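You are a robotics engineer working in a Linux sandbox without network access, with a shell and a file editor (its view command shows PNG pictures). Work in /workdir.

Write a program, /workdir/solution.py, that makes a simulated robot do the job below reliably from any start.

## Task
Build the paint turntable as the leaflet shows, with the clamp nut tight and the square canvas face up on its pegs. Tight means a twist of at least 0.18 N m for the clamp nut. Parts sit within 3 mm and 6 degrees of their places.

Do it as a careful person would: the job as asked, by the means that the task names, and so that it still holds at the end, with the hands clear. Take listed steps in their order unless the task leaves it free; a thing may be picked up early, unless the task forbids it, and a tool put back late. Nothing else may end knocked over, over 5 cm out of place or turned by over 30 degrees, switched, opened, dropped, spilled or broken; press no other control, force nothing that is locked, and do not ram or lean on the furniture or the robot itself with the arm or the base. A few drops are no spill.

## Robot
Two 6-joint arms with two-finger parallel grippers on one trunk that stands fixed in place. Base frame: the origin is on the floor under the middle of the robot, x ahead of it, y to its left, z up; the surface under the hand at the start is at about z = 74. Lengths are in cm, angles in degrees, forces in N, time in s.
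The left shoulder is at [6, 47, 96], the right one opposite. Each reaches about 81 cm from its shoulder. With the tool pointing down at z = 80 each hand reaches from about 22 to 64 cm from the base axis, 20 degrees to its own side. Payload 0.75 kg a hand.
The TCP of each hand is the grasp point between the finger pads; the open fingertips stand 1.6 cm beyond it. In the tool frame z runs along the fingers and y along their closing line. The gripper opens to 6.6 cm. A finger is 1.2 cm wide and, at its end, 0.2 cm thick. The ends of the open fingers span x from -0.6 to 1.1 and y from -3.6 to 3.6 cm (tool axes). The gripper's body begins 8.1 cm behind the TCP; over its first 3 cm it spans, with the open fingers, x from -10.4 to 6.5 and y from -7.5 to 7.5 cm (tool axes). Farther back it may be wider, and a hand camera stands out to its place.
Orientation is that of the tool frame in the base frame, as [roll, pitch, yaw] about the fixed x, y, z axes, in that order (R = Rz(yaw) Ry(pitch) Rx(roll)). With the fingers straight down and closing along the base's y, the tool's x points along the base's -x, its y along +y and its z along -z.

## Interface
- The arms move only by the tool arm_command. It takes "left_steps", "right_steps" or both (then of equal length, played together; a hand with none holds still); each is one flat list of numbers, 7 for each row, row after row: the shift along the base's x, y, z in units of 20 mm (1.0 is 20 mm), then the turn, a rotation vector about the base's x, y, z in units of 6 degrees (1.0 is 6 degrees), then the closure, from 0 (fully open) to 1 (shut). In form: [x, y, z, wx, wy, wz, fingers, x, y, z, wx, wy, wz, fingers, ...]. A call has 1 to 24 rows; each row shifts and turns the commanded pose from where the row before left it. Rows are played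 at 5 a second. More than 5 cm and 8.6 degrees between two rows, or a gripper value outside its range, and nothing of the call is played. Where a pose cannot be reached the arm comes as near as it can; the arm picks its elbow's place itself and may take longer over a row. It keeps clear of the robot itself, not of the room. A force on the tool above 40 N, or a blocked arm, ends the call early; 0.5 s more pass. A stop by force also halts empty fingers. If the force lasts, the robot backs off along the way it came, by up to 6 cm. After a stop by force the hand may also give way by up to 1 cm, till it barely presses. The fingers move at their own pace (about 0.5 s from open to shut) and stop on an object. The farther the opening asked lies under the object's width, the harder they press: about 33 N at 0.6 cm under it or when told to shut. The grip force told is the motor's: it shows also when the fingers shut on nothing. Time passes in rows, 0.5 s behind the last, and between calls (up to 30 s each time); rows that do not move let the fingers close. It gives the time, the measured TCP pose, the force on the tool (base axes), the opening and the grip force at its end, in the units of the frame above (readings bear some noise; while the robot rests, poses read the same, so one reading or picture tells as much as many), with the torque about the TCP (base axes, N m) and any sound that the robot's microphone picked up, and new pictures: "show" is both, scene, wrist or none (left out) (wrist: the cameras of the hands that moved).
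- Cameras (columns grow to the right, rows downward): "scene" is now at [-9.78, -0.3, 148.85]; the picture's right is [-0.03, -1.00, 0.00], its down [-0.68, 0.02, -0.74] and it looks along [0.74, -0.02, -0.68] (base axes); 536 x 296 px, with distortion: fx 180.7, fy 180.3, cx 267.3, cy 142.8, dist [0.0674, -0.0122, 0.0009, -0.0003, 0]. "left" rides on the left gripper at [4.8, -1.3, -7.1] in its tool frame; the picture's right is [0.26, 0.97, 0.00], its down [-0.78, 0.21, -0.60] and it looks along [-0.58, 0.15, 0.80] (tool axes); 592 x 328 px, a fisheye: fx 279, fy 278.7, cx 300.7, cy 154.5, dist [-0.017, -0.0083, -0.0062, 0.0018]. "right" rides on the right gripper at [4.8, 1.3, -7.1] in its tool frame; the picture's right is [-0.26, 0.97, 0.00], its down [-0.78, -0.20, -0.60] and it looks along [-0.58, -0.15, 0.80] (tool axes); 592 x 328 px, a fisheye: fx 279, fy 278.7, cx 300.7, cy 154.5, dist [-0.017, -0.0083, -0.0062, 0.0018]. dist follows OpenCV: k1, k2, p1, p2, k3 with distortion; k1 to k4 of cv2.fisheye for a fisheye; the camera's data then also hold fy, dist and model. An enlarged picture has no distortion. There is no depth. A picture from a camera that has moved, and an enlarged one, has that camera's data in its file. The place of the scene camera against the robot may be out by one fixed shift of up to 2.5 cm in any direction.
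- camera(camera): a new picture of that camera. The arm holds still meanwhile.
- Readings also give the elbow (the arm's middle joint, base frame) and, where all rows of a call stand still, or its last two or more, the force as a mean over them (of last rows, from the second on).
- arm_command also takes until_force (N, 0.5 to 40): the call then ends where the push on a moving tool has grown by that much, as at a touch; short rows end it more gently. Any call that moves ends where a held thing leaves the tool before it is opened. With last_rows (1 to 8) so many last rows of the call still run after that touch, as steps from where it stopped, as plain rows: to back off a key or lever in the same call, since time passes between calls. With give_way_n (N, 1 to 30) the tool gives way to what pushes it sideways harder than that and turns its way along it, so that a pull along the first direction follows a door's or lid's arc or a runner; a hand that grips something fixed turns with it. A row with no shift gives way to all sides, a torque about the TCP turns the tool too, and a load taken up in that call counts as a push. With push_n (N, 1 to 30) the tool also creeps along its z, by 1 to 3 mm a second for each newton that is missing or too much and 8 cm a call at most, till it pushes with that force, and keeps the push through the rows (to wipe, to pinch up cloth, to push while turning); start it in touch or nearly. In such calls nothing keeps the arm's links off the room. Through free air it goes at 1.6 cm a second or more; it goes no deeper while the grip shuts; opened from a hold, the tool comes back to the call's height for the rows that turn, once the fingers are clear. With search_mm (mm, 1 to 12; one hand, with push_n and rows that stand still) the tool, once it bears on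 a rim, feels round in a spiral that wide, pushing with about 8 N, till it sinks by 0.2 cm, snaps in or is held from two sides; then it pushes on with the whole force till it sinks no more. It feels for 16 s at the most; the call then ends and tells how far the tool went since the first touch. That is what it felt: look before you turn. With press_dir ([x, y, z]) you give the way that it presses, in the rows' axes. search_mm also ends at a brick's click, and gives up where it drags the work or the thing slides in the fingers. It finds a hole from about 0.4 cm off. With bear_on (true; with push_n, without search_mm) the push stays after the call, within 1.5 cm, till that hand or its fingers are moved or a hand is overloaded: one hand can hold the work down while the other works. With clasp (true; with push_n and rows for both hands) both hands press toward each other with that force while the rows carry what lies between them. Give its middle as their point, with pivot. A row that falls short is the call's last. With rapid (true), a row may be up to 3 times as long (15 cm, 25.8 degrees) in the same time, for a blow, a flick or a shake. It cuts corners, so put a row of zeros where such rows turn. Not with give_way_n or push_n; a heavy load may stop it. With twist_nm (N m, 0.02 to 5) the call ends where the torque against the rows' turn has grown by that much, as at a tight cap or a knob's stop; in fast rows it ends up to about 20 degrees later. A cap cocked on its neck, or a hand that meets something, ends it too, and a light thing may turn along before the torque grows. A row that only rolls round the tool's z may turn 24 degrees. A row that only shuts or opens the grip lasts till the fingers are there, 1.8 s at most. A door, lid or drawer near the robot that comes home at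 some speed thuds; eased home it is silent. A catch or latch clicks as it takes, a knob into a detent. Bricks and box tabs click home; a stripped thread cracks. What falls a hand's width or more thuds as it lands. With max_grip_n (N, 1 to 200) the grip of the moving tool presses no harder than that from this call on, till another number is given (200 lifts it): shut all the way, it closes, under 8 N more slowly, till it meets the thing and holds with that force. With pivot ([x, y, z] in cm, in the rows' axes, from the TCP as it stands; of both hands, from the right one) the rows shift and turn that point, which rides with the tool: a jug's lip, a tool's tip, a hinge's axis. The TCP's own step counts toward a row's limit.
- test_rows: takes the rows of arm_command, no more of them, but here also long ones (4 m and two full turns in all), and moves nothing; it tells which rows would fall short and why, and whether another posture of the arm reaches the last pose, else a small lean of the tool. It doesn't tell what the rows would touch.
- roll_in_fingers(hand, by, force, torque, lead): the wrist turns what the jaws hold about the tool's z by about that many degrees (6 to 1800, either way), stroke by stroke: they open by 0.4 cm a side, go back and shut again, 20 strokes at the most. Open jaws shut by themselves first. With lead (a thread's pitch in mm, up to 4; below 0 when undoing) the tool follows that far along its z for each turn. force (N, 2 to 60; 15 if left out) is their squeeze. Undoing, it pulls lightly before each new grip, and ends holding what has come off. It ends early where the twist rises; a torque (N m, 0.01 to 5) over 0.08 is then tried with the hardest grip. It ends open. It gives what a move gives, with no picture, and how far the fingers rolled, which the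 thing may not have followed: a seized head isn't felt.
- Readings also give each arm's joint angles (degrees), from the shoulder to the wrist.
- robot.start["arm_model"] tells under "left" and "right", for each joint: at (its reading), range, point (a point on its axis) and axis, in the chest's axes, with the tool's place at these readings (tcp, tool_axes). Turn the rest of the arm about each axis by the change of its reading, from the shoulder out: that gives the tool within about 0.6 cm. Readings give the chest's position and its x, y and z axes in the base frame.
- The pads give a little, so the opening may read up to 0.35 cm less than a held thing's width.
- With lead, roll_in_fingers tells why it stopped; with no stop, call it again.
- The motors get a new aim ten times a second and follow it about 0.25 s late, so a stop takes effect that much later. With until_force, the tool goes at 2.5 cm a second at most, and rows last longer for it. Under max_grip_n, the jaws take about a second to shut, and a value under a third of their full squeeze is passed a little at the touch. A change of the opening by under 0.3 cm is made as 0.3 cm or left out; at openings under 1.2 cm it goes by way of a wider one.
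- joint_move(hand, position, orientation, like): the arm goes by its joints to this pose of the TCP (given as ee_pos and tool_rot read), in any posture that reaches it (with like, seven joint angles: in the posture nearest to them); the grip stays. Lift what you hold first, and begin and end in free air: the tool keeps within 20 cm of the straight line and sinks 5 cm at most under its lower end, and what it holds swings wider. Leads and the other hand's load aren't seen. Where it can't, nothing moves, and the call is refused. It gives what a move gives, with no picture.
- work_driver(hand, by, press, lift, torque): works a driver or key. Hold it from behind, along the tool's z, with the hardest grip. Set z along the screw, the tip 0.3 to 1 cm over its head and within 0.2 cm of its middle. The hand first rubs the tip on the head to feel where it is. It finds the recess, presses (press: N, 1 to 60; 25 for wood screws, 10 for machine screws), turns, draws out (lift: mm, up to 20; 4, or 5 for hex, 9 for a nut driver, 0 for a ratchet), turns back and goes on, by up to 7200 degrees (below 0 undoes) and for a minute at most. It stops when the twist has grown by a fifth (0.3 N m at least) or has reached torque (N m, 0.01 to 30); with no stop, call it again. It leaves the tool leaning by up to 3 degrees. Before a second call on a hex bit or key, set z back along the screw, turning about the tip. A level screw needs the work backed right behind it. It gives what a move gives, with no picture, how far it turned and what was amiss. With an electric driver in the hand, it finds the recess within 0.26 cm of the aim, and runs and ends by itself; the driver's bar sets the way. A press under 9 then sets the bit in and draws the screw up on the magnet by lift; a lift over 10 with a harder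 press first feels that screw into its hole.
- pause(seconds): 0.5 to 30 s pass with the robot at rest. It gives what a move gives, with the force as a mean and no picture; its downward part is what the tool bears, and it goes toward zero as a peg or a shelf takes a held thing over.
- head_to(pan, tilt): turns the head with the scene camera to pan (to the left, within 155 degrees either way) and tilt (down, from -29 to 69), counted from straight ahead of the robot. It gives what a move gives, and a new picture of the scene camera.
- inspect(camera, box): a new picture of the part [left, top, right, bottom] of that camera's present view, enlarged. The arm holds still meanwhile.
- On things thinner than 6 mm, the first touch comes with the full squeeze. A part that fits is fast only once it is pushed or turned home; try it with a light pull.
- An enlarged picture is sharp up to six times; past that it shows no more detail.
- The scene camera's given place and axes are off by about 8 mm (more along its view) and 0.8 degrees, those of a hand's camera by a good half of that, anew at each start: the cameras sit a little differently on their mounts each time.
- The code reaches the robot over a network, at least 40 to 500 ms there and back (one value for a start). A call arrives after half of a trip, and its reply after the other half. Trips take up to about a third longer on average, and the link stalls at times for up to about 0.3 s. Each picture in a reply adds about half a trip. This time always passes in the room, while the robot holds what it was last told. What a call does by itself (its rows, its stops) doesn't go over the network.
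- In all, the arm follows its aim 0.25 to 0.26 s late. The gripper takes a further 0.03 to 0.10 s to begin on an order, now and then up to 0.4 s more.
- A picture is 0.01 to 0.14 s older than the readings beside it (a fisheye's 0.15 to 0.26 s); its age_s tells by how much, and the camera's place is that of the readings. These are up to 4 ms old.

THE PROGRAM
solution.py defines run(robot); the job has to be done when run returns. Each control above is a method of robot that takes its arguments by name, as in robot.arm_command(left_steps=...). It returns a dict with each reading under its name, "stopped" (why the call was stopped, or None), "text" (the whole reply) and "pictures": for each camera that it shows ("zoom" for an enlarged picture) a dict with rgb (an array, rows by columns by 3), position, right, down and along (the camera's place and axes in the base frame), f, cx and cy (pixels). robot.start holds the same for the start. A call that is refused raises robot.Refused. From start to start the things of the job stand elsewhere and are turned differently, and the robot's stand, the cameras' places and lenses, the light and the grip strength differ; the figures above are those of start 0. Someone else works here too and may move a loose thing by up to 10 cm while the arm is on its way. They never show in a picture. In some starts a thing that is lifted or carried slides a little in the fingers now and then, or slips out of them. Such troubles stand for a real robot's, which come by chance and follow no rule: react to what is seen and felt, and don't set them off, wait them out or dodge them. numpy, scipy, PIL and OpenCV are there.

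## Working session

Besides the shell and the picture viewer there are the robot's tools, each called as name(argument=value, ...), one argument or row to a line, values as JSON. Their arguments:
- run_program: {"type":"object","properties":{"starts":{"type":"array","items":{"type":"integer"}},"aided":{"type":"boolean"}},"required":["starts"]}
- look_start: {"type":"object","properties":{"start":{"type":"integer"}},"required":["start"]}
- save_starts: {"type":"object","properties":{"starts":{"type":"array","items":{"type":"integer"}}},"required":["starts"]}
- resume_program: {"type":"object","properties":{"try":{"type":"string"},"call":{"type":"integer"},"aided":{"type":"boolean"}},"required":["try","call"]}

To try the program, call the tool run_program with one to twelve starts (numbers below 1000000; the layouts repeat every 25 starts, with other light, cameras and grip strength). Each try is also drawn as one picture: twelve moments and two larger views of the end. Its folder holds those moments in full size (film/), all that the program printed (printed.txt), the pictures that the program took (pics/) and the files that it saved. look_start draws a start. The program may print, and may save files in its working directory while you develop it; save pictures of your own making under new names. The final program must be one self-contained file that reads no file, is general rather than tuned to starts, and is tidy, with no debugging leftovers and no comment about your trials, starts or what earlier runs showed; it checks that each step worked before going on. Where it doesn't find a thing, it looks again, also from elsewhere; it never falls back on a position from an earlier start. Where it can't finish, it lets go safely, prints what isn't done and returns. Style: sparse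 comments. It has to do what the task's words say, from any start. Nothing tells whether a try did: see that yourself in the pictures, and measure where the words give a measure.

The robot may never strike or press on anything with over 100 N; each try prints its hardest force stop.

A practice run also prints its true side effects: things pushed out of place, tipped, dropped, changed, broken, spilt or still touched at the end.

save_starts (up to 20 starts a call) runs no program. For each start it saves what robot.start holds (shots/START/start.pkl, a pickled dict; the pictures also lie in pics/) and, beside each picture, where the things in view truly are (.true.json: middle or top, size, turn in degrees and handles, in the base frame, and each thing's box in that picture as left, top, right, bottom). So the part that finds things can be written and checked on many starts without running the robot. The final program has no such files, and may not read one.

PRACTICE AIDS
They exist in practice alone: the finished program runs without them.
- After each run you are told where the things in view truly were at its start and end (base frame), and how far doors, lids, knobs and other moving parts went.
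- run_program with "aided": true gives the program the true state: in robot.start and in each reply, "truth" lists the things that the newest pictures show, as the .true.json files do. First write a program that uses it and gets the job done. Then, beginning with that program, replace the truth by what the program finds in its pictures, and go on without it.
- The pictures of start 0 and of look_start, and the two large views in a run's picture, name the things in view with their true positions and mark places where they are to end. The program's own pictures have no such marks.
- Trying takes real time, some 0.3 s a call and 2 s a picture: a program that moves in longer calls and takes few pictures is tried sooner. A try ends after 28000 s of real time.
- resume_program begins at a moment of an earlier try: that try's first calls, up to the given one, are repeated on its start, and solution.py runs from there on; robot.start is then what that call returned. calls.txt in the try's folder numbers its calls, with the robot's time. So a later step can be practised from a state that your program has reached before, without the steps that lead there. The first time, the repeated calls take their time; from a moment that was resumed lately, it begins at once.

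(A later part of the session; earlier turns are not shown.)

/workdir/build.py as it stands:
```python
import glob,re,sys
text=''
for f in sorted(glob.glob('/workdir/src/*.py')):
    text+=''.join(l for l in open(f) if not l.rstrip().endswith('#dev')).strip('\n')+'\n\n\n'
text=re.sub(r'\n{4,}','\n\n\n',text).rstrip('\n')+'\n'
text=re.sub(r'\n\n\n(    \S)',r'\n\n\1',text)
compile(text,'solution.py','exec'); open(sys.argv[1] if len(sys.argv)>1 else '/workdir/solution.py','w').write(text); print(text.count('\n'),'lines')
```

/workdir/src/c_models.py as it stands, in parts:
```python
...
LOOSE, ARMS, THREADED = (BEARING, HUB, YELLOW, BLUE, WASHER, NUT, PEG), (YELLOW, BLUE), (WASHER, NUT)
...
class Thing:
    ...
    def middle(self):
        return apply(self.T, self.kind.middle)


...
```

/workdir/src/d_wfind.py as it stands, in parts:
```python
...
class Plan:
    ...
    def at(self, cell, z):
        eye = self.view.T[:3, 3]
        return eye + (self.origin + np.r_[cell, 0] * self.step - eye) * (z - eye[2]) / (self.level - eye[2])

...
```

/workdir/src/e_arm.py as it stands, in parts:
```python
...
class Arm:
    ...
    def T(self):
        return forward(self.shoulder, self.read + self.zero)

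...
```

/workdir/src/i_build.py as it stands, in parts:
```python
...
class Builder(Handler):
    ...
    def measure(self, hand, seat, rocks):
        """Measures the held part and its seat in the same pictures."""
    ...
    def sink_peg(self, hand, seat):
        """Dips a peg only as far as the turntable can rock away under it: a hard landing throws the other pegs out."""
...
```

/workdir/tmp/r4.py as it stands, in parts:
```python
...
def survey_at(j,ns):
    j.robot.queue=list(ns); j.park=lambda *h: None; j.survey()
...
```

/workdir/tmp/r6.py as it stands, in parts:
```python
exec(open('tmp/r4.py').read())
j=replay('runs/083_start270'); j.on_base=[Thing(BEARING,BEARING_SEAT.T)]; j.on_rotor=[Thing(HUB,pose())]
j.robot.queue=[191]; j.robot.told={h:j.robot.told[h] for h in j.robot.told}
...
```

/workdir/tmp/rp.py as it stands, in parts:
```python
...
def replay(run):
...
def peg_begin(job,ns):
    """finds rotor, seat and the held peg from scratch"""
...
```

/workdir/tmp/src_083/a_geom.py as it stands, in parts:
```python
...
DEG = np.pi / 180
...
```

View /workdir/tmp/m.png

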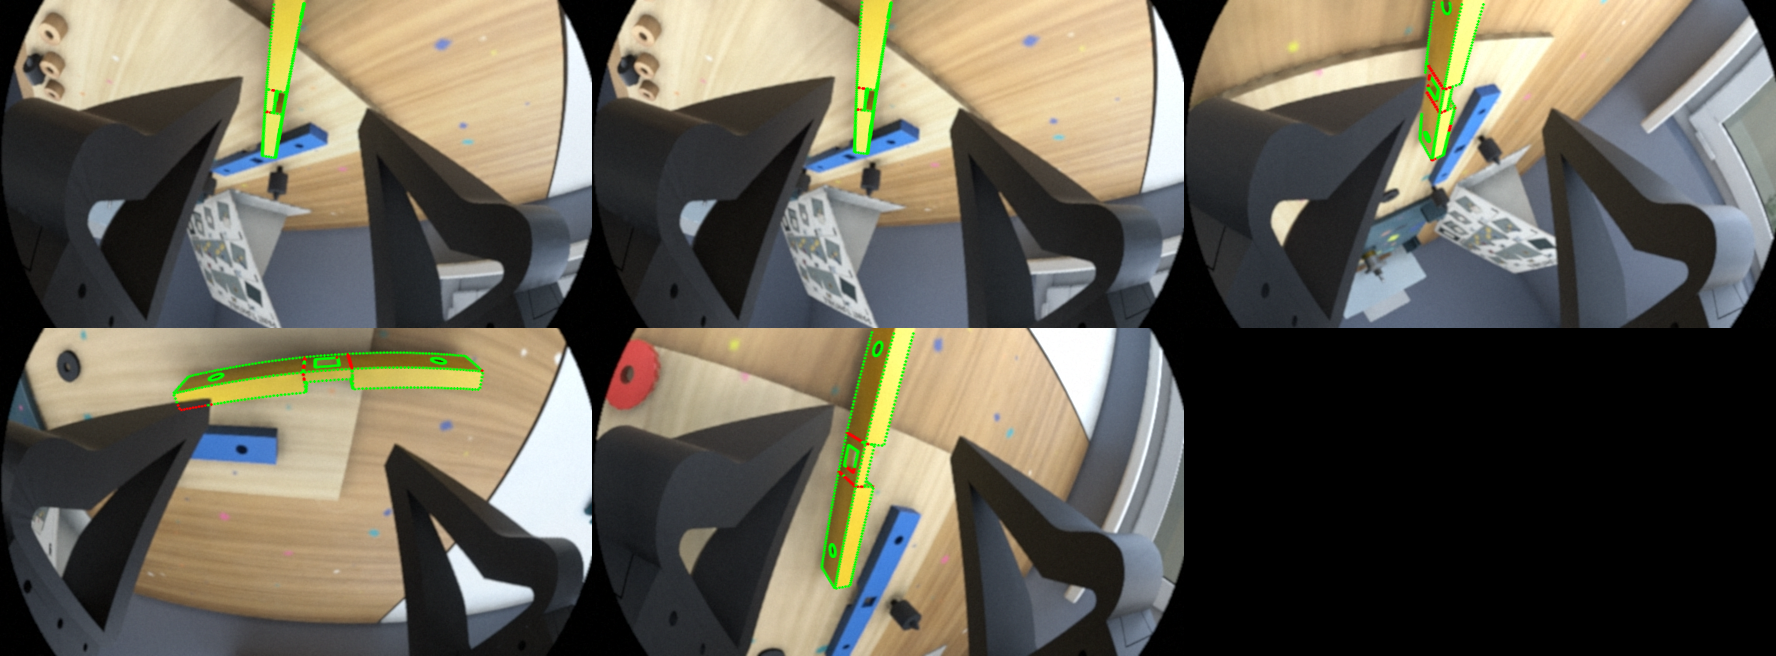

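```bash
cd /workdir; ls; cat tmp/r4.py; cat tmp/r5.py | head -40
```

```text
__pycache__
build.py
dev.py
ed.py
head.py
kin.py
pics
runner.py
runs
shots
solution.py
src
start0
tmp
tools
xl.py
exec(open('tmp/rp.py').read())
def survey_at(j,ns):
    j.robot.queue=list(ns); j.park=lambda *h: None; j.survey()
def try_spot(j,n,thing,gap=4.4):
    hand=at(j,[n],gap); v=hand.look(); kind=thing.kind
    plan=Plan(v,thing.middle,np.full(2,3+kind.radius+2.5),j.ground,j.blinds(),0.12)
    f=plan.find(kind,4); t=plan.track(thing,0.8); fit=plan.fit(kind,t.T)
    print(n,'find',[(round(o.score,2),o.middle-thing.middle) for o in f],'track %.2f'%t.score,t.middle-thing.middle,'fit %.2f seen %.2f fill %.2f'%(fit.score,fit.seen,plan.filling(kind,t.T)))
    return v,t,plan
exec(open('tmp/r4.py').read())
j=replay('runs/082_start207'); j.on_base=[Thing(BEARING,BEARING_SEAT.T)]; j.on_rotor=[Thing(HUB,pose()),Thing(YELLOW,YELLOW_SEATS[0].T)]
survey_at(j,[222,223,224,225]); y=j.found(BLUE)[0]; print(y.middle,y.score); ims=[]
for n in (227,229,246,297):
    v,t,plan=try_spot(j,n,y); ims.append(draw(v,BLUE.solid,t.T,1.2,gamma=1))
cv2.imwrite('tmp/m.png',np.vstack([np.hstack(ims[:2]),np.hstack(ims[2:])]))
```

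```bash
cd /workdir; cat tmp/e2.py
```

```text
from ed import *
# outline outweighs a washed-out colour
sub('d_wfind.py', '''        """Finds a part near its known pose by its outline, whatever lies behind it."""''',
 '''        """Finds a part near its known pose by its outline. A clear outline counts even where glare pales the colour."""''')
sub('d_wfind.py', '''        return Thing(kind, fit.T, fit.score * self.filling(kind, fit.T) * min(2 * fit.seen, 1))
''', '''        filling = max(self.filling(kind, fit.T), 0.8 * ramp(fit.score, 0.48, 0.75))
        return Thing(kind, fit.T, fit.score * filling * min(2 * fit.seen, 1))
''')
sub('h_handle.py', '''                self.forget(thing)
                raise Trouble(f"the {kind.name} is not where it was")''', '''                self.forget(thing)
                self.blunders += [tool] * kind.long
                raise Trouble(f"the {kind.name} is not where it was")''')
# arms on edge
sub('d_wfind.py', '''            starts = [T for score, T in best + tried[:1]''', '''            if kind.long:
                score, T = max((self.match(share, kind, self.stand(kind, cell, R @ ON_EDGE[:3, :3]), 4) for R in kind.rests), key=first)
                best += [(score, T), (score, T @ pose(EZ * ARM_HEIGHT, turn(EX * np.pi)))]
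            starts = [T for score, T in best + tried[:1]''')
sub('c_models.py', '''END_GRASPS = [''', '''ON_EDGE = pose([0, 1.2, ARM_HEIGHT / 2], turn(EX * np.pi / 2))
SLANTING_GRASPS[YELLOW] = SLANTING_GRASPS[BLUE] = [ON_EDGE @ S @ grasp(lean, 1.3, 2.4, 1.3, along)
                                                   for S in BLUE.turns for lean in LEANS for along in (-2.9, 2.9)]
END_GRASPS = [''')
sub('c_models.py', '''    """The width between the fingers in a grasp; a peg is thinner at its ends."""
''', '''    """The width between the fingers in a grasp; an arm on edge is thinner, and so is a peg at its ends."""
    if kind in ARMS and abs(G[2, 1]) > 0.85:
        return ARM_HEIGHT
''')
sub('h_handle.py', '''        kind, hand.held = hand.held.kind, None
        hand.fingers(kind.width + opening)''', '''        kind, G, hand.held = hand.held.kind, inv(hand.held.T), None
        hand.fingers(span(kind, G) + opening)''')
sub('i_build.py', '''        for T, roll in itertools.product(self.stages(Thing(kind, hand.T @ hand.held.T)), (0, -10, 10, -20, 20, -32, 32)):''',
'''        rolls = (-42, 42, -50, 50) if span(kind, inv(hand.held.T)) < kind.width else (0, -10, 10, -20, 20, -32, 32)
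        for T, roll in itertools.product(self.stages(Thing(kind, hand.T @ hand.held.T)), rolls):''')
# pegs
sub('h_handle.py', '''    def check_rotor(self, hand, views, scope):
        """Measures the turntable's pose, which may have turned by `scope`; a bare hub shows its turn only by its square."""''',
'''    def check_rotor(self, hand, views, scope, rocks=(np.eye(4),)):
        """Measures the turntable, which may have turned by `scope` and rocked; a bare hub shows its turn only by its square."""''')
sub('h_handle.py', '''        fit = max((Fit(views, body, S, sigma, reaches, T, screen) for S in starts), key=lambda f: f.score)
        if fit.score > 0.3:''', '''        fit = max((Fit(views, body, S @ rock, sigma, reaches, T @ rock, screen) for S in starts for rock in rocks), key=lambda f: f.score)
        if fit.score > 0.3:''')
sub('i_build.py', '''    def measure(self, hand, seat):''', '''    def measure(self, hand, seat, rocks):''')
sub('i_build.py', '''[wide, near], 10 * DEG)
''', '''[wide, near], 10 * DEG, rocks)
''')
sub('i_build.py', '''    def aim(self, hand, seat):''', '''    def aim(self, hand, seat, rocks=(np.eye(4),)):''')
sub('i_build.py', '''        self.measure(hand, seat)
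''', '''        self.measure(hand, seat, rocks)
''')
cut('i_build.py', '''    def insert(self''', '''    def note(self''', '''    def sink(self, hand, seat, lenient):
        """Lowers a part further if it has found its way in. Returns what `aim` does."""
        tool, height, entered = self.aim(hand, seat)
        if entered and height > seat.rest + 0.2:
            self.lower(hand, shifted(tool, seat.rest * EZ), np.inf)
            if seat.kind is WASHER and height > seat.safe:
                tool, height, entered = self.aim(hand, seat)
                entered = height < seat.safe + 0.1 or entered and lenient
        return tool, height, entered

    def sink_peg(self, hand, seat):
        """Dips a peg only as far as the turntable can rock away under it: a hard landing throws the other pegs out."""
        out = unit(seat.T[:3, 3] * [1, 1, 0])

        def rocked(angle):
            return pose(FULCRUM * out, turn(np.cross(EZ, out) * angle)) @ pose(-FULCRUM * out)

        for dips_left in range(3, -1, -1):
            tool, height, entered = self.aim(hand, seat, [rocked(a * DEG) for a in (0, 1.7, 3.3)])
            miss, angle = np.linalg.norm(hand.error(tool, hand.held.T[:3, 3], 1)[:2]), -self.rotor[2, :3] @ out
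            sunk, self.rotor = angle * (PEG_HOLE - FULCRUM), self.rotor @ rocked(-angle)
            print('peg h %.2f miss %.2f sunk %.2f' % (height, miss, sunk), entered)  #dev
            if height < seat.rest + 0.14 or sunk > 0.17 or miss > 0.3 or not dips_left:
                break
            hand.dip(min(height - seat.rest, FREE_ROCK + 0.05 - sunk), hand.held.T[:3, 3], False)
        return self.aimed(hand, self.place_of(seat)), height, entered and (miss < 0.3 or height < seat.rest + 0.14)

    def insert(self, hand, seat, tool):
        """Sets the held part into its seat. It is lifted and aimed anew when it lands on the rim, but never once it is in."""
        kind = seat.kind
        self.travel(hand, shifted(self.aimed(hand, self.place_of(seat), tool), EZ * (seat.entry + (1.8 if kind in LOOSE else 2.8))))
        if kind is PEG:
            hand.fingers(0, LIGHT_GRIP)
        (tool, height, _), grip = self.aim(hand, seat), hand.held.T
        if seat.entry > seat.rims[0]:
            hand.settle(shifted(tool, EZ * (seat.entry + 0.45)), 0.14, hand.held.T[:3, 3])
            self.lower(hand, shifted(tool, EZ * (seat.rims[0] + 0.4)), seat.entry - seat.rims[0] - 0.4)
        drifts = [np.zeros(3)]
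        for attempt in range(16):
            rim, room = (seat.rims[0], 0.45) if height > seat.rims[0] - 0.25 or len(seat.rims) == 1 else (seat.rims[1], 0.33)
            probe = rim - FREE_ROCK if kind is PEG else max(seat.rest, (rim if kind in ARMS else seat.safe) - 0.5)
            if attempt or seat.entry == seat.rims[0]:
                hand.settle(shifted(tool, EZ * (rim + room)), 0.12, hand.held.T[:3, 3], (1, 1, 0.3 + 0.4 * bool(attempt)) + kind.lever)
            tool, landings = self.aim(hand, seat)[0], len(drifts) - 1
            aside = flat(2.4 * landings) * 0.025 * np.sqrt(max(landings - 2, 0)) - np.mean(drifts, 0).clip(-0.1, 0.1)
            if not self.lower(hand, shifted(tool, aside + probe * EZ), rim - probe, kind in (WASHER, PEG) and attempt < landings + 4):
                continue
            tool, height, entered = self.sink_peg(hand, seat) if kind is PEG else self.sink(hand, seat, landings > 1)
            if entered:
                return
            if np.linalg.norm(offset(hand.held.T, grip)[3:]) > 24 * DEG:
                break
            drifts.append(-hand.error(tool, hand.held.T[:3, 3], 1)[:3] * [1, 1, 0] - aside)
            if kind is PEG:
                hand.dip(height - PIN - 0.7, hand.held.T[:3, 3], False)
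        raise Trouble(f"the {kind.name} does not go in")

''')
sub('i_build.py', '''Leg = collections.namedtuple("Leg", "thing hand G tool seat by T")
''', '''Leg = collections.namedtuple("Leg", "thing hand G tool seat by T")
FULCRUM, FREE_ROCK = 1.8, 0.22  # where the turntable tips on its bearing, and how far a peg's hole can sink so
''')
sub('c_models.py', "[PIN], 0.88, 0.62)", "[PIN], 0.94, 0.62)")
```

```bash
cd /workdir; cat tmp/rp.py; python build.py && python tools/names.py solution.py | head
```

```text
from dev import *
from tools.pics import pics as _pics
import io,contextlib
class Replay:
    def __init__(s,run):
        s.run=run; s.p=_pics(run); s.start=pickle.load(open('shots/%s/start.pkl'%run.split('start')[1],'rb')); s.queue=sorted(s.p); s.n=0; s.gap={'left':6.59,'right':6.59}
        s.lens={}
        for h in ('left','right'):
            s.lens[h]=inv(readpose(s.start,h))@View(s.start['pictures'][h]).T
        s.sh={h:np.array([6.0,47*k,s.start['chest position'][2]]) for h,k in (('left',1),('right',-1))}
        s.told={h:readpose(s.start,h) for h in s.lens}
        s.cam={}
        last='scene'
        for n in sorted(s.p):
            j=json.load(open(s.p[n][:-4]+'.json')); pos=np.array(j['position'])
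            name=s.p[n].split('_')[-1][:-4]
            if name=='zoom': name='scene' if pos[2]>135 else None
            s.cam[n]=name
        s.pos={n:np.array(json.load(open(s.p[n][:-4]+'.json'))['position']) for n in s.p}
        wides=[m for m in s.p if s.cam[m] in ('left','right')]
        for n in s.p:
            if s.cam[n] is None:
                s.cam[n]=('left' if s.pos[n][1]>-5 else 'right') if n<45 else s.cam[min(wides,key=lambda m:np.linalg.norm(s.pos[m]-s.pos[n])+0.8*abs(m-n))]
    def toldat(s,n,h):
        j=json.load(open(s.p[n][:-4]+'.json')); j['rgb']=np.zeros((8,8,3),np.uint8)
        return View(j).T@inv(s.lens[h])
    def reply(s):
        r={'stopped':None}
        for h,side in (('left',1),('right',-1)):
            T=s.told[h]; q=inverse(s.sh[h],T)/DEG*np.where([1,0,0,1,0,1],-side,1)
            r.update({h+'_ee_pos':T[:3,3],h+'_tool_rot':Rotation.from_matrix(T[:3,:3]).as_euler('xyz',degrees=True),h+'_joint angles':np.insert(q,2,0),h+'_finger_gap':s.gap[h]})
        return r
    def arm_command(s,left_steps=None,right_steps=None,**k):
        h='left' if left_steps else 'right'; st=left_steps or right_steps; s.gap[h]=(1-st[-1])*6.6
        if s.queue and s.cam[s.queue[0]]==h: s.told[h]=s.toldat(s.queue[0],h)
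        return s.reply()
    def pause(s,seconds): return s.reply()
    def pop(s,key):
        s.n=s.queue.pop(0); return {'pictures':{key:loadpic(s.p[s.n])}}
    def camera(s,camera): return s.pop(camera)
    def inspect(s,camera,box): return s.pop('zoom')
    def head_to(s,pan,tilt): return s.pop('scene')

def replay(run):
    r=Replay(run); job=Job(r); f='tmp/cal_%s.pkl'%os.path.basename(run)
    if not os.path.exists(f):
        job.travel=lambda hand,T,without=None: hand.play([hand.aim]); job.park=lambda *h: None
        job.find_station(); job.calibrate(); job.align_head(); del job.travel, job.park
        pickle.dump(([(h.zero,h.mount) for h in job.hands],job.base,job.head,job.leaflet,job.wide.T),open(f,'wb'))
    hs,base,job.head,job.leaflet,_=pickle.load(open(f,'rb'))
    for h,(z,m) in zip(job.hands,hs): h.zero,h.mount=z,m
    job.ground=Ground(base); job.anchor=base; job.wide=View(loadpic(r.p[5]))
    job.things=[Thing(WALL,base@T) for T in RACKED_WALLS]+[Thing(CANVAS,base@RACKED_CANVAS)]
    return job
def at(job,ns,gap):
    r=job.robot; h=r.cam[ns[0]]; r.told[h]=r.toldat(ns[0],h); r.gap[h]=gap; r.queue=list(ns); hand=getattr(job,h); hand.take(r.reply()); return hand
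def built(job,pegs=()):
    job.on_base=[Thing(BEARING,BEARING_SEAT.T)]
    job.on_rotor=[Thing(HUB,pose()),Thing(YELLOW,YELLOW_SEATS[0].T),Thing(BLUE,BLUE_SEAT.T),Thing(WASHER,WASHER_SEAT.T),Thing(NUT,NUT_SEAT.T)]+[Thing(PEG,PEG_SEATS[k].T) for k in pegs]
def peg_begin(job,ns):
    """finds rotor, seat and the held peg from scratch"""
    built(job); hand=at(job,ns,2.25); wide,near=hand.look(),hand.look(np.zeros((1,3)))
    job.check_base(hand,[wide]); 
    job.rotor=pose(EZ*HUB_SEAT)@spin(heading(hand.T[:3,3]-job.base[:3,3])-heading(job.base[:3,0]))
    job.check_rotor(hand,[wide],45*DEG)
    seat=min(PEG_SEATS,key=lambda s:np.linalg.norm(job.place_of(s)[:3,3]-hand.T[:3,3]))
    G=min((G for G in PEG.grasps),key=lambda G:angle_between((hand.T@inv(G))[:3,2],EZ))
    hand.span=span(PEG,G); hand.held=Thing(PEG,inv(G)); 
    return hand,seat
def peg_report(job,hand,seat,n):
    T=hand.T@hand.held.T; P=job.place_of(seat); way=flat(heading(P[:3,3]-(hand.T@hand.lens.T)[:3,3])); side=np.cross(EZ,way)
    d=T[:3,3]-P[:3,3]; tl=offset(job.rotor,pose(EZ*HUB_SEAT)@spin(heading(job.rotor[:3,0])))
    print(n,'along %.2f aside %.2f h %.2f'%(d@way,d@side,d[2]),'pegtilt %.1f %.1f'%(T[:3,2]@way/DEG,T[:3,2]@side/DEG),'sc %.2f'%hand.held.score,'held',hand.held.T[:3,3],'seat z %.2f'%(inv(job.base)@P)[2,3],'tilt',tl[3:5]/DEG,'rot %.1f'%(heading(job.rotor[:3,0])/DEG),'lean %.0f'%(angle_between(hand.T[:3,2],-EZ)/DEG),'base',job.base[:3,3]-job.anchor[:3,3])
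def peg_series(job,ws,ims=None):
    hand,seat=peg_begin(job,[ws[0],ws[0]+1])
    for w in ws:
        at(job,[w,w+1],2.25)
        try: job.measure(hand,seat,(np.eye(4),))
        except Trouble as e: print(w,e); continue
        peg_report(job,hand,seat,w+1)
        if ims is not None:
            v=job.last_view; im=draw(v.whole,PEG.solid,hand.T@hand.held.T,1,Group(hand.finger_bodies()+job.rotor_bodies())); im=draw(v,Group(job.turning_parts()),job.base@job.rotor,1,Group(hand.load()),im,(255,255,0)); cv2.putText(im,str(w+1),(4,28),0,1,(0,255,255),2); ims.append(im)
    hand.held=None
2661 lines
unused local out_way in edges
unused local side in post_model
unused local way in post_model
unused local headings in __init__
unused local now in slopes
unused local blade in shape
unused local points in room
unused local places in travel
unused local eye in sight_station
unused local board in misses
```

```bash
cd /workdir; cat src/i_build.py
```

```text
# ---------------------------------------------------------------- building

Leg = collections.namedtuple("Leg", "thing hand G tool seat by T")
FULCRUM, FREE_ROCK = 1.8, 0.22  # where the turntable tips on its bearing, and how far a peg's hole can sink so


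class Builder(Handler):

    def stages(self, thing):
        """Free places where a part may be set down for another grip."""
        kind, found = thing.kind, []
        spots = [apply(self.base, [x, y, 0]) for x, y in ((-10.5, 5.5), (-11, -1), (-5.5, 10.5), (-7.5, 7.5), (-8, 2), (2, 11))]
        spots += [apply(self.ground.board, [x, y, 0]) for x, y in ((-6, 20), (-5, 29), (-4, 38), (4, 24), (4, 34))]
        tilts = [] if kind is PEG else [np.eye(3)]
        if kind is PEG or kind is HUB and thing.T[2, 2] < 0.7:
            tilts += [turn(EZ * a * DEG) @ kind.rests[-1 if kind is PEG else 1] for a in range(0, 360, 60)]
        if kind.long:
            tilts = [turn(EZ * a * DEG) for a in (0, 45, 90, 135)]
        bodies = [body for body in self.bodies(thing) if body[0] not in (TABLE_MODEL, BOARD_MODEL, PLATE_MODEL)]
        for R in tilts:
            fitting = []
            for spot in spots:
                T = self.ground.dropped(kind, pose(spot - R @ kind.middle, R))
                cloud = np.vstack([apply(T, kind.cloud) + z * EZ for z in (0, 2.2, 4.4)])
                if any(np.allclose(T, used, atol=0.4) for used in self.spent):
                    continue
                if np.ptp(self.ground.height(cloud)) == 0 and clearance(np.c_[cloud, np.full(len(cloud), 1.2)][None], bodies)[0] > 0:
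                    fitting.append(T)
            found += fitting if len(tilts) == 1 else fitting[:2] + fitting[2:][-2:]
        return found

    def route(self, kind, goals):
        """The first leg of the cheapest way to bring a part of this kind to any goal (a seat, and a turn of the turntable)."""
        known = {}

        def costs(node, hand, thing):
            if (id(node), hand) not in known:
                seat, by, T = node
                known[id(node), hand] = self.ways(hand, kind, T, 0.6 if seat else 1.2, None, thing, by)
            return known[id(node), hand]

        def legs(a, b, thing):
            for hand in self.hands:
                if np.isfinite(costs(a, hand, thing)[0]).any():
                    put, tools = costs(b, hand, thing)
                    upright = np.array([-tool[2, 2] for tool in tools])
                    steep = 3 * ramp(upright, 0.8, 0.65) * (kind in ARMS) + 5 * ramp(upright, 0.44, 0.28) * (kind is PEG)
                    total = costs(a, hand, thing)[0] + (1.5 * put + steep + self.bother(hand, *b) if b[0] else put + 1.5)
                    yield total.min(), Leg(thing, hand, kind.grasps[total.argmin()], tools[total.argmin()], *b)

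        ends = [(seat, by, self.place_of(seat, by)) for seat, by in goals]
        starts = [(thing, (None, 0.0, thing.T)) for thing in self.found(kind)]
        best = min([option for thing, start in starts for end in ends for option in legs(start, end, thing)] + [(np.inf, None)], key=first)
        if best[0] < 4.5 or not starts or kind not in LOOSE:
            return best[1]
        thing, start = min(starts, key=lambda item: min(costs(item[1], hand, item[0])[0].min() for hand in self.hands))
        waiting = [(None, 0.0, T) for T in self.stages(thing)]
        reached, (cost, leg, node) = {}, (0.0, None, start)
        while cost + 1.5 < best[0]:
            for other in waiting:
                for more, step in legs(node, other, thing):
                    if cost + more < reached.get(id(other), (np.inf,))[0]:
                        reached[id(other)] = cost + more, leg or step, other
            if not reached:
                break
            cost, leg, node = reached.pop(id(min(reached.values(), key=first)[2]))
            waiting = [other for other in waiting if other is not node]
            best = min([best] + [(cost + more, leg) for end in ends for more, _ in legs(node, end, thing)], key=first)
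        print('route', best[0], len(known))  #dev
        return best[1]

    def snatch(self, thing, grasps=None):
        """A leg that takes a part by any grasp, only to set it down elsewhere."""
        grasps = grasps or thing.kind.grasps + SLANTING_GRASPS.get(thing.kind, [])
        slant = np.array([3 * max(G[2, 2] + 0.6, 0) for G in grasps]) * (thing.kind not in (HUB, PEG))
        totals = [(self.ways(hand, thing.kind, thing.T, 1.2, grasps, thing)[0] + slant, hand) for hand in self.hands]
        total, hand = min(totals, key=lambda item: item[0].min())
        print('snatch', thing.kind.name, total)  #dev
        return Leg(thing, hand, grasps[total.argmin()], None, None, 0.0, None) if np.isfinite(total.min()) else None

    def detour(self, thing):
        """A leg that sets aside a part which has no way to its seat, or else a neighbour that hinders the hand."""
        leg, things = self.snatch(thing), self.things
        neighbours = [other for other in things if other is not thing and other.kind in LOOSE]
        for other in sorted(neighbours, key=lambda other: np.linalg.norm(other.middle - thing.middle))[:3]:
            if leg is None:
                self.things = [kept for kept in things if kept is not other]
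                hinders, self.things = self.snatch(thing), things
                leg = hinders and self.snatch(other)
        for grasps in END_GRASPS * (thing.kind is PEG):
            leg = leg or self.snatch(thing, grasps)
        return leg

    def rakings(self, hand, thing):
        """Ways for shut fingers to draw one end of a lying arm toward the shoulder: cost, and tool poses."""
        end = min((apply(thing.T, [x, 0, ARM_HEIGHT / 2]) for x in (-7.4, 7.4)), key=lambda end: np.linalg.norm(end - hand.shoulder))
        way = flat(heading(thing.T[:3, 0]) + np.pi / 2)
        way *= np.sign(way @ (hand.shoulder - end))
        tips = end + np.outer(np.linspace(-3.3, 2.1, 10), way)
        tips[:, 2] = [self.ground.height(tip + lattice(0.9, 0.9, 0.9, 0)).max() + 0.48 for tip in tips]
        for lean, swivel, roll in itertools.product(range(0, 55, 3), (-30, -15, 0, 15, 30), (-90, 0, 90)):
            R = tool_axes(heading(end - hand.shoulder) + swivel * DEG, lean * DEG) @ about_z(roll * DEG)
            tools = [pose(tip - R @ FINGERTIP, R) for tip in [tips[0] + 4 * EZ, *tips, tips[-1] + 4 * EZ]]
            joints = [hand.joints(T) for T in tools]
            strain = max(hand.strain(q) for q in joints)
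            if strain < self.most_strain:
                spare, free = self.room(hand, joints, hand.shape(0.0), self.standing() + self.rotor_bodies(), self.lying(thing))
                behind, = self.room(hand, joints[:2], hand.shape(0.0), [(thing.kind.solid, thing.T)])
                if min(spare.min(), behind.min()) > 0:
                    yield 2 * strain - 4 * R[:, 2] @ way + 3 * ramp(free.min(), 1.0, -0.5) + ramp(behind.min(), 0.8, 0.1), tools

    def nearer(self, point):
        return min(self.hands, key=lambda hand: np.linalg.norm(point - hand.shoulder))

    def has_shifted(self, thing):
        """Looks at a part from close by, and tells whether it lies elsewhere than was thought."""
        hand, before = self.nearer(thing.middle), thing.middle
        self.hover(hand, thing.middle, 9)
        if not self.spot(hand.look(), thing, 13):
            self.forget(thing)
            return True
        return np.linalg.norm(thing.middle - before) > 1

    def rake(self, thing):
        """Swings an arm that no grip can reach into a better place, if the fingertips get to it."""
        hand = self.nearer(thing.middle)
        cost, tools = min([*self.rakings(hand, thing), (np.inf, None)], key=first)
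        print('rake', cost, tools and tools[1])  #dev
        if tools is None:
            return False
        hand.closure = 1.0
        self.travel(hand, tools[0])
        hand.settle(tools[1], 0.15, weight=(1, 1, 1.5, 1, 1, 1), tries=4)
        hand.go(*tools[2:-1], step=1.0, free=False)
        hand.go(shifted(tools[-3], 0.3 * EZ), tools[-1], step=1.5)
        self.survey()
        return True

    def set_aside(self, hand):
        """Sets the held part down on any free place, as level as the grip allows."""
        kind, options = hand.held.kind, [(np.inf, None, None)]
        rolls = (-42, 42, -50, 50) if span(kind, inv(hand.held.T)) < kind.width else (0, -10, 10, -20, 20, -32, 32)
        for T, roll in itertools.product(self.stages(Thing(kind, hand.T @ hand.held.T)), rolls):
            T = self.ground.dropped(kind, T @ pose(R=turn(EX * roll * DEG)))
            (cost,), (tool,) = self.ways(hand, kind, T, 0.9 + hand.crooked(), [inv(hand.held.T)])
            options.append((cost + abs(roll) / 10, T, tool))
        cost, T, tool = min(options, key=first)
        print('set aside', cost, T)  #dev
        if np.isinf(cost):
            raise Trouble(f"there is no place to set the {kind.name} down")
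        self.put_down(hand, T, tool)

    def bother(self, hand, seat, by, T):
        """The further cost of a goal: for turning the turntable, for a hole that the nut hides, and for a wall's slant."""
        outward, home = (point - self.base[:3, 3] for point in (T[:3, 3], hand.shoulder))
        behind = seat.kind is PEG and abs(wrap(heading(outward) - heading(home))) > 125 * DEG
        return (0.7 + 0.2 * abs(by)) * (by != 0) + 2 * behind + 3 * angle_between(seat.T[:3, 2], EZ) * (seat.kind is WALL)

    def goals(self, seats):
        """For each eighth of a turn the seat that gets there soonest, and the turn that it takes."""
        kind, found = seats[0].kind, {}
        period = 8 if kind is PEG else 4 if kind.long else 2
        for k in (0, 1, -1, 2, -2, 3, -3, 4):
            for seat in seats:
                found.setdefault((round(heading(seat.T[:3, 0]) / (45 * DEG)) + k) % period, (seat, k * 45 * DEG))
        return list(found.values())

    def hunt_on_rotor(self, kind):
        """Looks for a washer or nut that has missed the stud."""
        deck = apply(self.base @ self.rotor, EZ * (FLANGE + ARM_HEIGHT))
        hand = self.nearer(deck)
        self.hover(hand, deck)
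        self.sight_rotor(hand, 20 * DEG)
        thing = self.fallen_in(hand.look(deck + EZ + lattice(2.5, 2.5, 2.5, 0)), kind)
        self.things += [thing] * bool(thing.score > 0.38)

    def fetch(self, seats):
        """Takes a part so that it can be put in one of the seats, turning the turntable or changing the grip on the way."""
        kind, turns = seats[0].kind, 2 * (seats[0].kind in (BLUE, WASHER, NUT, PEG))
        if self.leg and self.leg.hand.held:
            return self.leg
        self.spent = []
        for _ in range(14):
            if kind in LOOSE and not self.found(kind):
                self.hunt(kind)
            if kind in THREADED and not self.found(kind):
                self.hunt_on_rotor(kind)
            if kind not in LOOSE and sum(thing.kind is kind for thing in self.things) < self.wanted(kind):
                self.hunt_panel(kind)
            if not self.found(kind):
                self.ghosts = []
                raise Trouble(f"the {kind.name} is not to be found")
            leg = self.route(kind, self.goals(seats) if turns else [(seat, 0.0) for seat in seats])
            thing = self.found(kind)[0]
            if leg is None and kind in LOOSE:
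                leg = self.detour(thing)
            if leg is None and not (turns and np.linalg.norm(thing.middle - self.base[:3, 3]) < 16):
                if kind in LOOSE and (self.has_shifted(thing) or kind.long and self.rake(thing)):
                    continue
                if self.most_strain == UTMOST_STRAIN:
                    raise Trouble(f"the {kind.name} is out of reach")
                self.most_strain = UTMOST_STRAIN
                continue
            if leg: print('leg', kind.name, leg.hand.name, leg.G[:3,3], *(() if leg.T is None else ('lean %.0f' % np.degrees(angle_between(leg.tool[:3,2],-EZ)), bool(leg.seat), np.degrees(leg.by), leg.T[:3,3])))  #dev
            if leg is None or leg.by:
                self.turn_to(heading(self.rotor[:3, 0]) + (leg.by if leg else 40 * DEG), 8 * DEG)
                turns -= 1
                continue
            if kind in LOOSE:
                self.park(self.other(leg.hand))
            if not self.pick(leg.hand, leg.thing, leg.G):
                continue
            if leg.T is None or leg.hand.crooked():
                self.set_aside(leg.hand)
            elif leg.seat is None:
                self.put_down(leg.hand, leg.T, leg.tool)
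                self.spent.append(leg.T)
            else:
                self.leg = leg
                return leg
            self.most_strain = 1.0
        raise Trouble(f"the {kind.name} cannot be taken")

    def place_of(self, seat, by=0.0):
        return self.base @ self.rotor @ spin(by) @ seat.T if seat.turning else self.base @ seat.T

    def measure(self, hand, seat, rocks):
        """Measures the held part and its seat in the same pictures."""
        kind, T = hand.held.kind, hand.T @ hand.held.T
        if kind not in LOOSE:
            views = self.witnesses()
            self.last_view, self.last_wide = views[0], views[-1]  #dev
            if self.check_load(hand, views, self.rotor_bodies() + self.fixed_bodies() + self.lying(), 0.3, 2 * DEG) < 0.3:
                raise Trouble(f"the {kind.name} is not to be seen in the fingers")
            self.last_view, self.last_wide = views[0], views[-1]  #dev
            return
        mouth = apply(self.place_of(seat), EZ * seat.rims[0])
        part = lattice(1.8, 1.8, 1.8, 0) + kind.middle if kind.long else kind.solid.bounds.corners * 1.2
        wide, near = hand.look(), hand.look(np.vstack([apply(T, part), mouth + lattice(1.5, 1.5, 1.5, 0)]))
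        if self.check_load(hand, [wide, near] if kind.long else [near], self.rotor_bodies()) < 0.8 * kind.clarity:
            raise Trouble(f"the {kind.name} is not to be seen in the fingers")
        self.check_base(hand, [wide] if seat.turning else [wide, near])
        if seat.turning:
            self.check_rotor(hand, [near] if len(self.on_rotor) == 1 else [wide, near], 10 * DEG, rocks)
        self.last_view, self.last_wide = near, wide  #dev

    def aim(self, hand, seat, rocks=(np.eye(4),)):
        """The tool pose that seats the held part, how high the part stands over its seat, and whether it is in."""
        self.measure(hand, seat, rocks)
        self.note('', hand, seat)  #dev
        tool = self.aimed(hand, self.place_of(seat))
        feet = apply(hand.held.T, seat.kind.feet)
        misses = (apply(hand.T, feet) - apply(tool, feet)) @ level(self.place_of(seat), 0)[:3, :3]
        height = misses[:, 2].max()
        return tool, height, height < seat.safe and np.abs(misses[:, :2]).max() < 1 or (np.abs(misses) < seat.mouth).all()

    def sink(self, hand, seat, lenient):
        """Lowers a part further if it has found its way in. Returns what `aim` does."""
        tool, height, entered = self.aim(hand, seat)
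        if entered and height > seat.rest + 0.2:
            self.lower(hand, shifted(tool, seat.rest * EZ), np.inf)
            if seat.kind is WASHER and height > seat.safe:
                tool, height, entered = self.aim(hand, seat)
                entered = height < seat.safe + 0.1 or entered and lenient
        return tool, height, entered

    def sink_peg(self, hand, seat):
        """Dips a peg only as far as the turntable can rock away under it: a hard landing throws the other pegs out."""
        out = unit(seat.T[:3, 3] * [1, 1, 0])

        def rocked(angle):
            return pose(FULCRUM * out, turn(np.cross(EZ, out) * angle)) @ pose(-FULCRUM * out)

        for dips_left in range(3, -1, -1):
            tool, height, entered = self.aim(hand, seat, [rocked(a * DEG) for a in (0, 1.7, 3.3)])
            miss, angle = np.linalg.norm(hand.error(tool, hand.held.T[:3, 3], 1)[:2]), -self.rotor[2, :3] @ out
            sunk, self.rotor = angle * (PEG_HOLE - FULCRUM), self.rotor @ rocked(-angle)
            print('peg h %.2f miss %.2f sunk %.2f' % (height, miss, sunk), entered)  #dev
            if height < seat.rest + 0.14 or sunk > 0.17 or miss > 0.3 or not dips_left:
                break
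            hand.dip(min(height - seat.rest, FREE_ROCK + 0.05 - sunk), hand.held.T[:3, 3], False)
        return self.aimed(hand, self.place_of(seat)), height, entered and (miss < 0.3 or height < seat.rest + 0.14)

    def insert(self, hand, seat, tool):
        """Sets the held part into its seat. It is lifted and aimed anew when it lands on the rim, but never once it is in."""
        kind = seat.kind
        self.travel(hand, shifted(self.aimed(hand, self.place_of(seat), tool), EZ * (seat.entry + (1.8 if kind in LOOSE else 2.8))))
        if kind is PEG:
            hand.fingers(0, LIGHT_GRIP)
        (tool, height, _), grip = self.aim(hand, seat), hand.held.T
        if seat.entry > seat.rims[0]:
            hand.settle(shifted(tool, EZ * (seat.entry + 0.45)), 0.14, hand.held.T[:3, 3])
            self.lower(hand, shifted(tool, EZ * (seat.rims[0] + 0.4)), seat.entry - seat.rims[0] - 0.4)
        drifts = [np.zeros(3)]
        for attempt in range(16):
            rim, room = (seat.rims[0], 0.45) if height > seat.rims[0] - 0.25 or len(seat.rims) == 1 else (seat.rims[1], 0.33)
            probe = rim - FREE_ROCK if kind is PEG else max(seat.rest, (rim if kind in ARMS else seat.safe) - 0.5)
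            if attempt or seat.entry == seat.rims[0]:
                hand.settle(shifted(tool, EZ * (rim + room)), 0.12, hand.held.T[:3, 3], (1, 1, 0.3 + 0.4 * bool(attempt)) + kind.lever)
            tool, landings = self.aim(hand, seat)[0], len(drifts) - 1
            aside = flat(2.4 * landings) * 0.025 * np.sqrt(max(landings - 2, 0)) - np.mean(drifts, 0).clip(-0.1, 0.1)
            if not self.lower(hand, shifted(tool, aside + probe * EZ), rim - probe, kind in (WASHER, PEG) and attempt < landings + 4):
                continue
            tool, height, entered = self.sink_peg(hand, seat) if kind is PEG else self.sink(hand, seat, landings > 1)
            if entered:
                return
            if np.linalg.norm(offset(hand.held.T, grip)[3:]) > 24 * DEG:
                break
            drifts.append(-hand.error(tool, hand.held.T[:3, 3], 1)[:3] * [1, 1, 0] - aside)
            if kind is PEG:
                hand.dip(height - PIN - 0.7, hand.held.T[:3, 3], False)
        raise Trouble(f"the {kind.name} does not go in")

    def note(self, *what):  #dev
        pass  #dev
  #dev
    def shoves(self, hand, by):
        """Ways for shut fingers to push an arm round by an angle: cost, and tool poses from behind the arm to its end."""
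        way, shape = np.sign(by), hand.shape(0.0)
        bare = shape * [1, 1, 1, 0]
        still = self.standing() + self.lying()
        arms = [heading(self.base[:3, :3] @ self.rotor[:3, :3] @ thing.T[:3, 0]) + side
                for thing in self.on_rotor if thing.kind.long for side in (0, np.pi)]
        for arm, lean, swivel in itertools.product(arms, (0, 12, 24, 36), (0, -25, 25)):
            R = tool_axes(heading(self.base[:3, 3] - hand.shoulder) + swivel * DEG, lean * DEG)

            def tool(angle):
                return pose(apply(self.base, 5.0 * EZ) + 7.7 * flat(angle) - R @ FINGERTIP, R)

            ends = [hand.joints(tool(arm + by - way * a * DEG)) for a in range(42, 5, -2)]
            if max(hand.strain(ends[0]), hand.strain(ends[-1])) > 1:
                continue
            touching = self.room(hand, ends, bare, self.rotor_bodies(by))[0] < 0
            lag = (43 - 2 * touching.argmax()) * DEG
            turned = np.linspace(-way * 12 * DEG, by, int(abs(by) / (10 * DEG)) + 3)
            tools = [tool(arm + a - way * lag) for a in turned]
            joints = [hand.joints(T) for T in tools]
            strain = max(hand.strain(q) for q in joints + [hand.joints(shifted(tools[k], 6 * EZ)) for k in (0, -1)])
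            if touching[0] or not touching.any() or strain > 1:
                continue
            ahead = [self.room(hand, [q], shape, self.rotor_bodies(a + way * 12 * DEG))[0] for q, a in zip(joints, turned)]
            spare = min(self.room(hand, joints, shape, still)[0].min(), np.min(ahead))
            if spare > 0.2:
                yield 3 * strain + lean / 40 + 2 * ramp(spare, 1.0, 0.2) + 2 * lag, tools

    def sight_rotor(self, hand, scope):
        """Measures the turntable, and tells its two arms apart by their colours."""
        view = hand.look()
        self.check_base(hand, [view])
        if len(self.on_rotor) == 1:
            view = hand.look(apply(self.base @ self.rotor, HUB_MODEL.bounds.corners))
        score = self.check_rotor(hand, [view], scope if len(self.on_rotor) == 2 else min(scope, 46 * DEG))
        if len(self.on_rotor) > 2:
            along = np.array([(x, 0, FLANGE + ARM_HEIGHT) for x in np.arange(-8.4, 8.5, 0.4) if abs(x) > 2])
            blueness = []
            for angle in (0, np.pi / 2):
                uv = view.pixels(apply(self.base @ self.rotor @ spin(angle), along))
                colour = np.log(view.sample(view.rgb, uv[None])[0][view.usable(uv)] + 6.0)
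                blueness.append(np.median(colour[:, 2] - colour[:, 0]) if len(colour) > 4 else 0)
            if blueness[0] > blueness[1] + 0.3:
                self.rotor = self.rotor @ spin(np.pi / 2)
                for thing in self.on_rotor:
                    thing.T = spin(-np.pi / 2 * (thing.kind is PEG)) @ thing.T
        return score

    def turn_to(self, angle, within, period=2 * np.pi):
        """Pushes the turntable round till its yellow arm points the given way."""
        for _ in range(12):
            by = wrap(angle - heading(self.rotor[:3, 0]), period)
            if abs(by) < within:
                return
            for most in np.array([100, 70, 45, 25]) * DEG:
                by = np.clip(by, -most, most)
                options = [(*shove, hand) for hand in self.hands for shove in self.shoves(hand, by - np.sign(by) * DEG)]
                if options:
                    break
            else:
                raise Trouble("no hand can push the turntable round")
            cost, tools, hand = min(options, key=first)
            print('shove', np.degrees(by), hand.name, cost, len(options))  #dev
            self.park(self.other(hand))
            hand.closure = 1.0
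            self.travel(hand, shifted(tools[0], 6 * EZ))
            hand.go(*tools, step=1.2, free=False)
            hand.go(nudged(tools[-1], 0.7 * offset(tools[-2], tools[-1])), shifted(tools[-2], 7 * EZ), step=1.5, free=False)
            before, self.rotor = self.base @ self.rotor, self.rotor @ spin(by)
            hand.fingers(OPENING)
            self.sight_rotor(hand, 44 * DEG)
            for thing in self.things:
                if thing.stray:
                    thing.T = self.base @ self.rotor @ inv(before) @ thing.T
        raise Trouble("the turntable does not stay where it is turned")
```

```bash
cd /workdir; cat > tmp/c1.py <<'EOF'
exec(open('tmp/r4.py').read())
import time
j=replay('runs/083_start277')
for w in (673,744,791,904,949,1032):
    try:
        hand,seat=peg_begin(j,[w,w+1])
    except Exception as e:
        print(w,'begin',repr(e)); continue
    def dip(d,p,f,w=w):
        print('   dip %.2f'%d); raise StopIteration
    hand.dip=dip
    at(j,[w,w+1],2.25)
    try:
        j.measure(hand,seat,(np.eye(4),))
        at(j,[w,w+1],2.25)
        t=time.time(); r=j.sink_peg(hand,seat); print(w,'->',r[1:], 'tilt left',j.rotor[2,:2]/DEG,'%.1fs'%(time.time()-t))
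    except StopIteration: print(w,'dipped')
    except Trouble as e: print(w,e)
    hand.held=None
EOF
timeout 500 python - < tmp/c1.py 2>&1 | tail -40
```

```text
peg h 1.08 miss 0.26 sunk 0.30 False
673 -> (np.float64(1.0771762260929734), np.False_) tilt left [-0.   -0.03] 1.7s
peg h 0.78 miss 0.03 sunk 0.10 True
   dip 0.16
744 dipped
peg h 0.91 miss 0.08 sunk 0.25 True
791 -> (np.float64(0.9063395486499246), np.True_) tilt left [-0.  -0.3] 1.7s
peg h 1.08 miss 0.32 sunk 0.23 False
904 -> (np.float64(1.084229390309659), np.False_) tilt left [-0.   -0.33] 1.7s
peg h 1.09 miss 0.25 sunk 0.28 False
949 -> (np.float64(1.0871830461862968), np.False_) tilt left [-0.   -0.37] 1.7s
peg h 1.08 miss 0.27 sunk 0.29 False
1032 -> (np.float64(1.0825208623785585), np.False_) tilt left [-0.    0.27] 1.5s
```

```bash
cd /workdir; cat > tmp/c2.py <<'EOF'
exec(open('tmp/r4.py').read())
for run in ('083_start242','083_start270','083_start277'):
    j=replay('runs/'+run); r=j.robot
    sc=[n for n in sorted(r.p) if r.cam[n]=='scene' and 40<n<70]
    print(run,sc)
    survey_at(j,sc[:4])
    for t in j.things:
        if t.kind in LOOSE: print('  ',t.kind.name,t.middle.round(1),'%.2f'%t.score,'up %.2f'%t.T[2,2])
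EOF
timeout 500 python - < tmp/c2.py 2>&1 | tail -60
```

```text
083_start242 [50, 51, 52, 53, 54]
   washer [59.3 15.7 75.1] 0.68 up 1.00
   hub [44.  22.4 77.6] 0.67 up 1.00
   peg [28.3 16.4 76.2] 0.64 up 1.00
   clamp nut [43.6 29.2 75.5] 0.54 up 1.00
   yellow arm [50.2 21.3 75.5] 0.48 up 1.00
   peg [49.2  9.2 77. ] 0.30 up 1.00
083_start270 [50, 51, 52, 53, 54]
   thrust bearing [50.2 15.9 75.4] 0.81 up 1.00
   peg [67.1 24.1 77. ] 0.67 up 1.00
   washer [55.2 17.6 75.2] 0.65 up 1.00
   hub [45.5 23.5 77.5] 0.53 up 1.00
   peg [36.4 23.3 76.6] 0.50 up 0.01
   blue arm [62.5 23.1 75.4] 0.25 up 1.00
   yellow arm [55.6 35.7 75.5] 0.19 up 1.00
083_start277 [50, 51, 52, 53, 54]
   peg [44.  14.8 77. ] 0.64 up 1.00
   thrust bearing [45.7 27.8 75.3] 0.64 up 1.00
   clamp nut [38.8 26.8 75.4] 0.58 up 0.88
   hub [52.3 27.8 77.6] 0.54 up 1.00
   blue arm [69.3 23.7 75.5] 0.32 up 1.00
   yellow arm [60.6 29.7 75.4] 0.27 up 1.00
```

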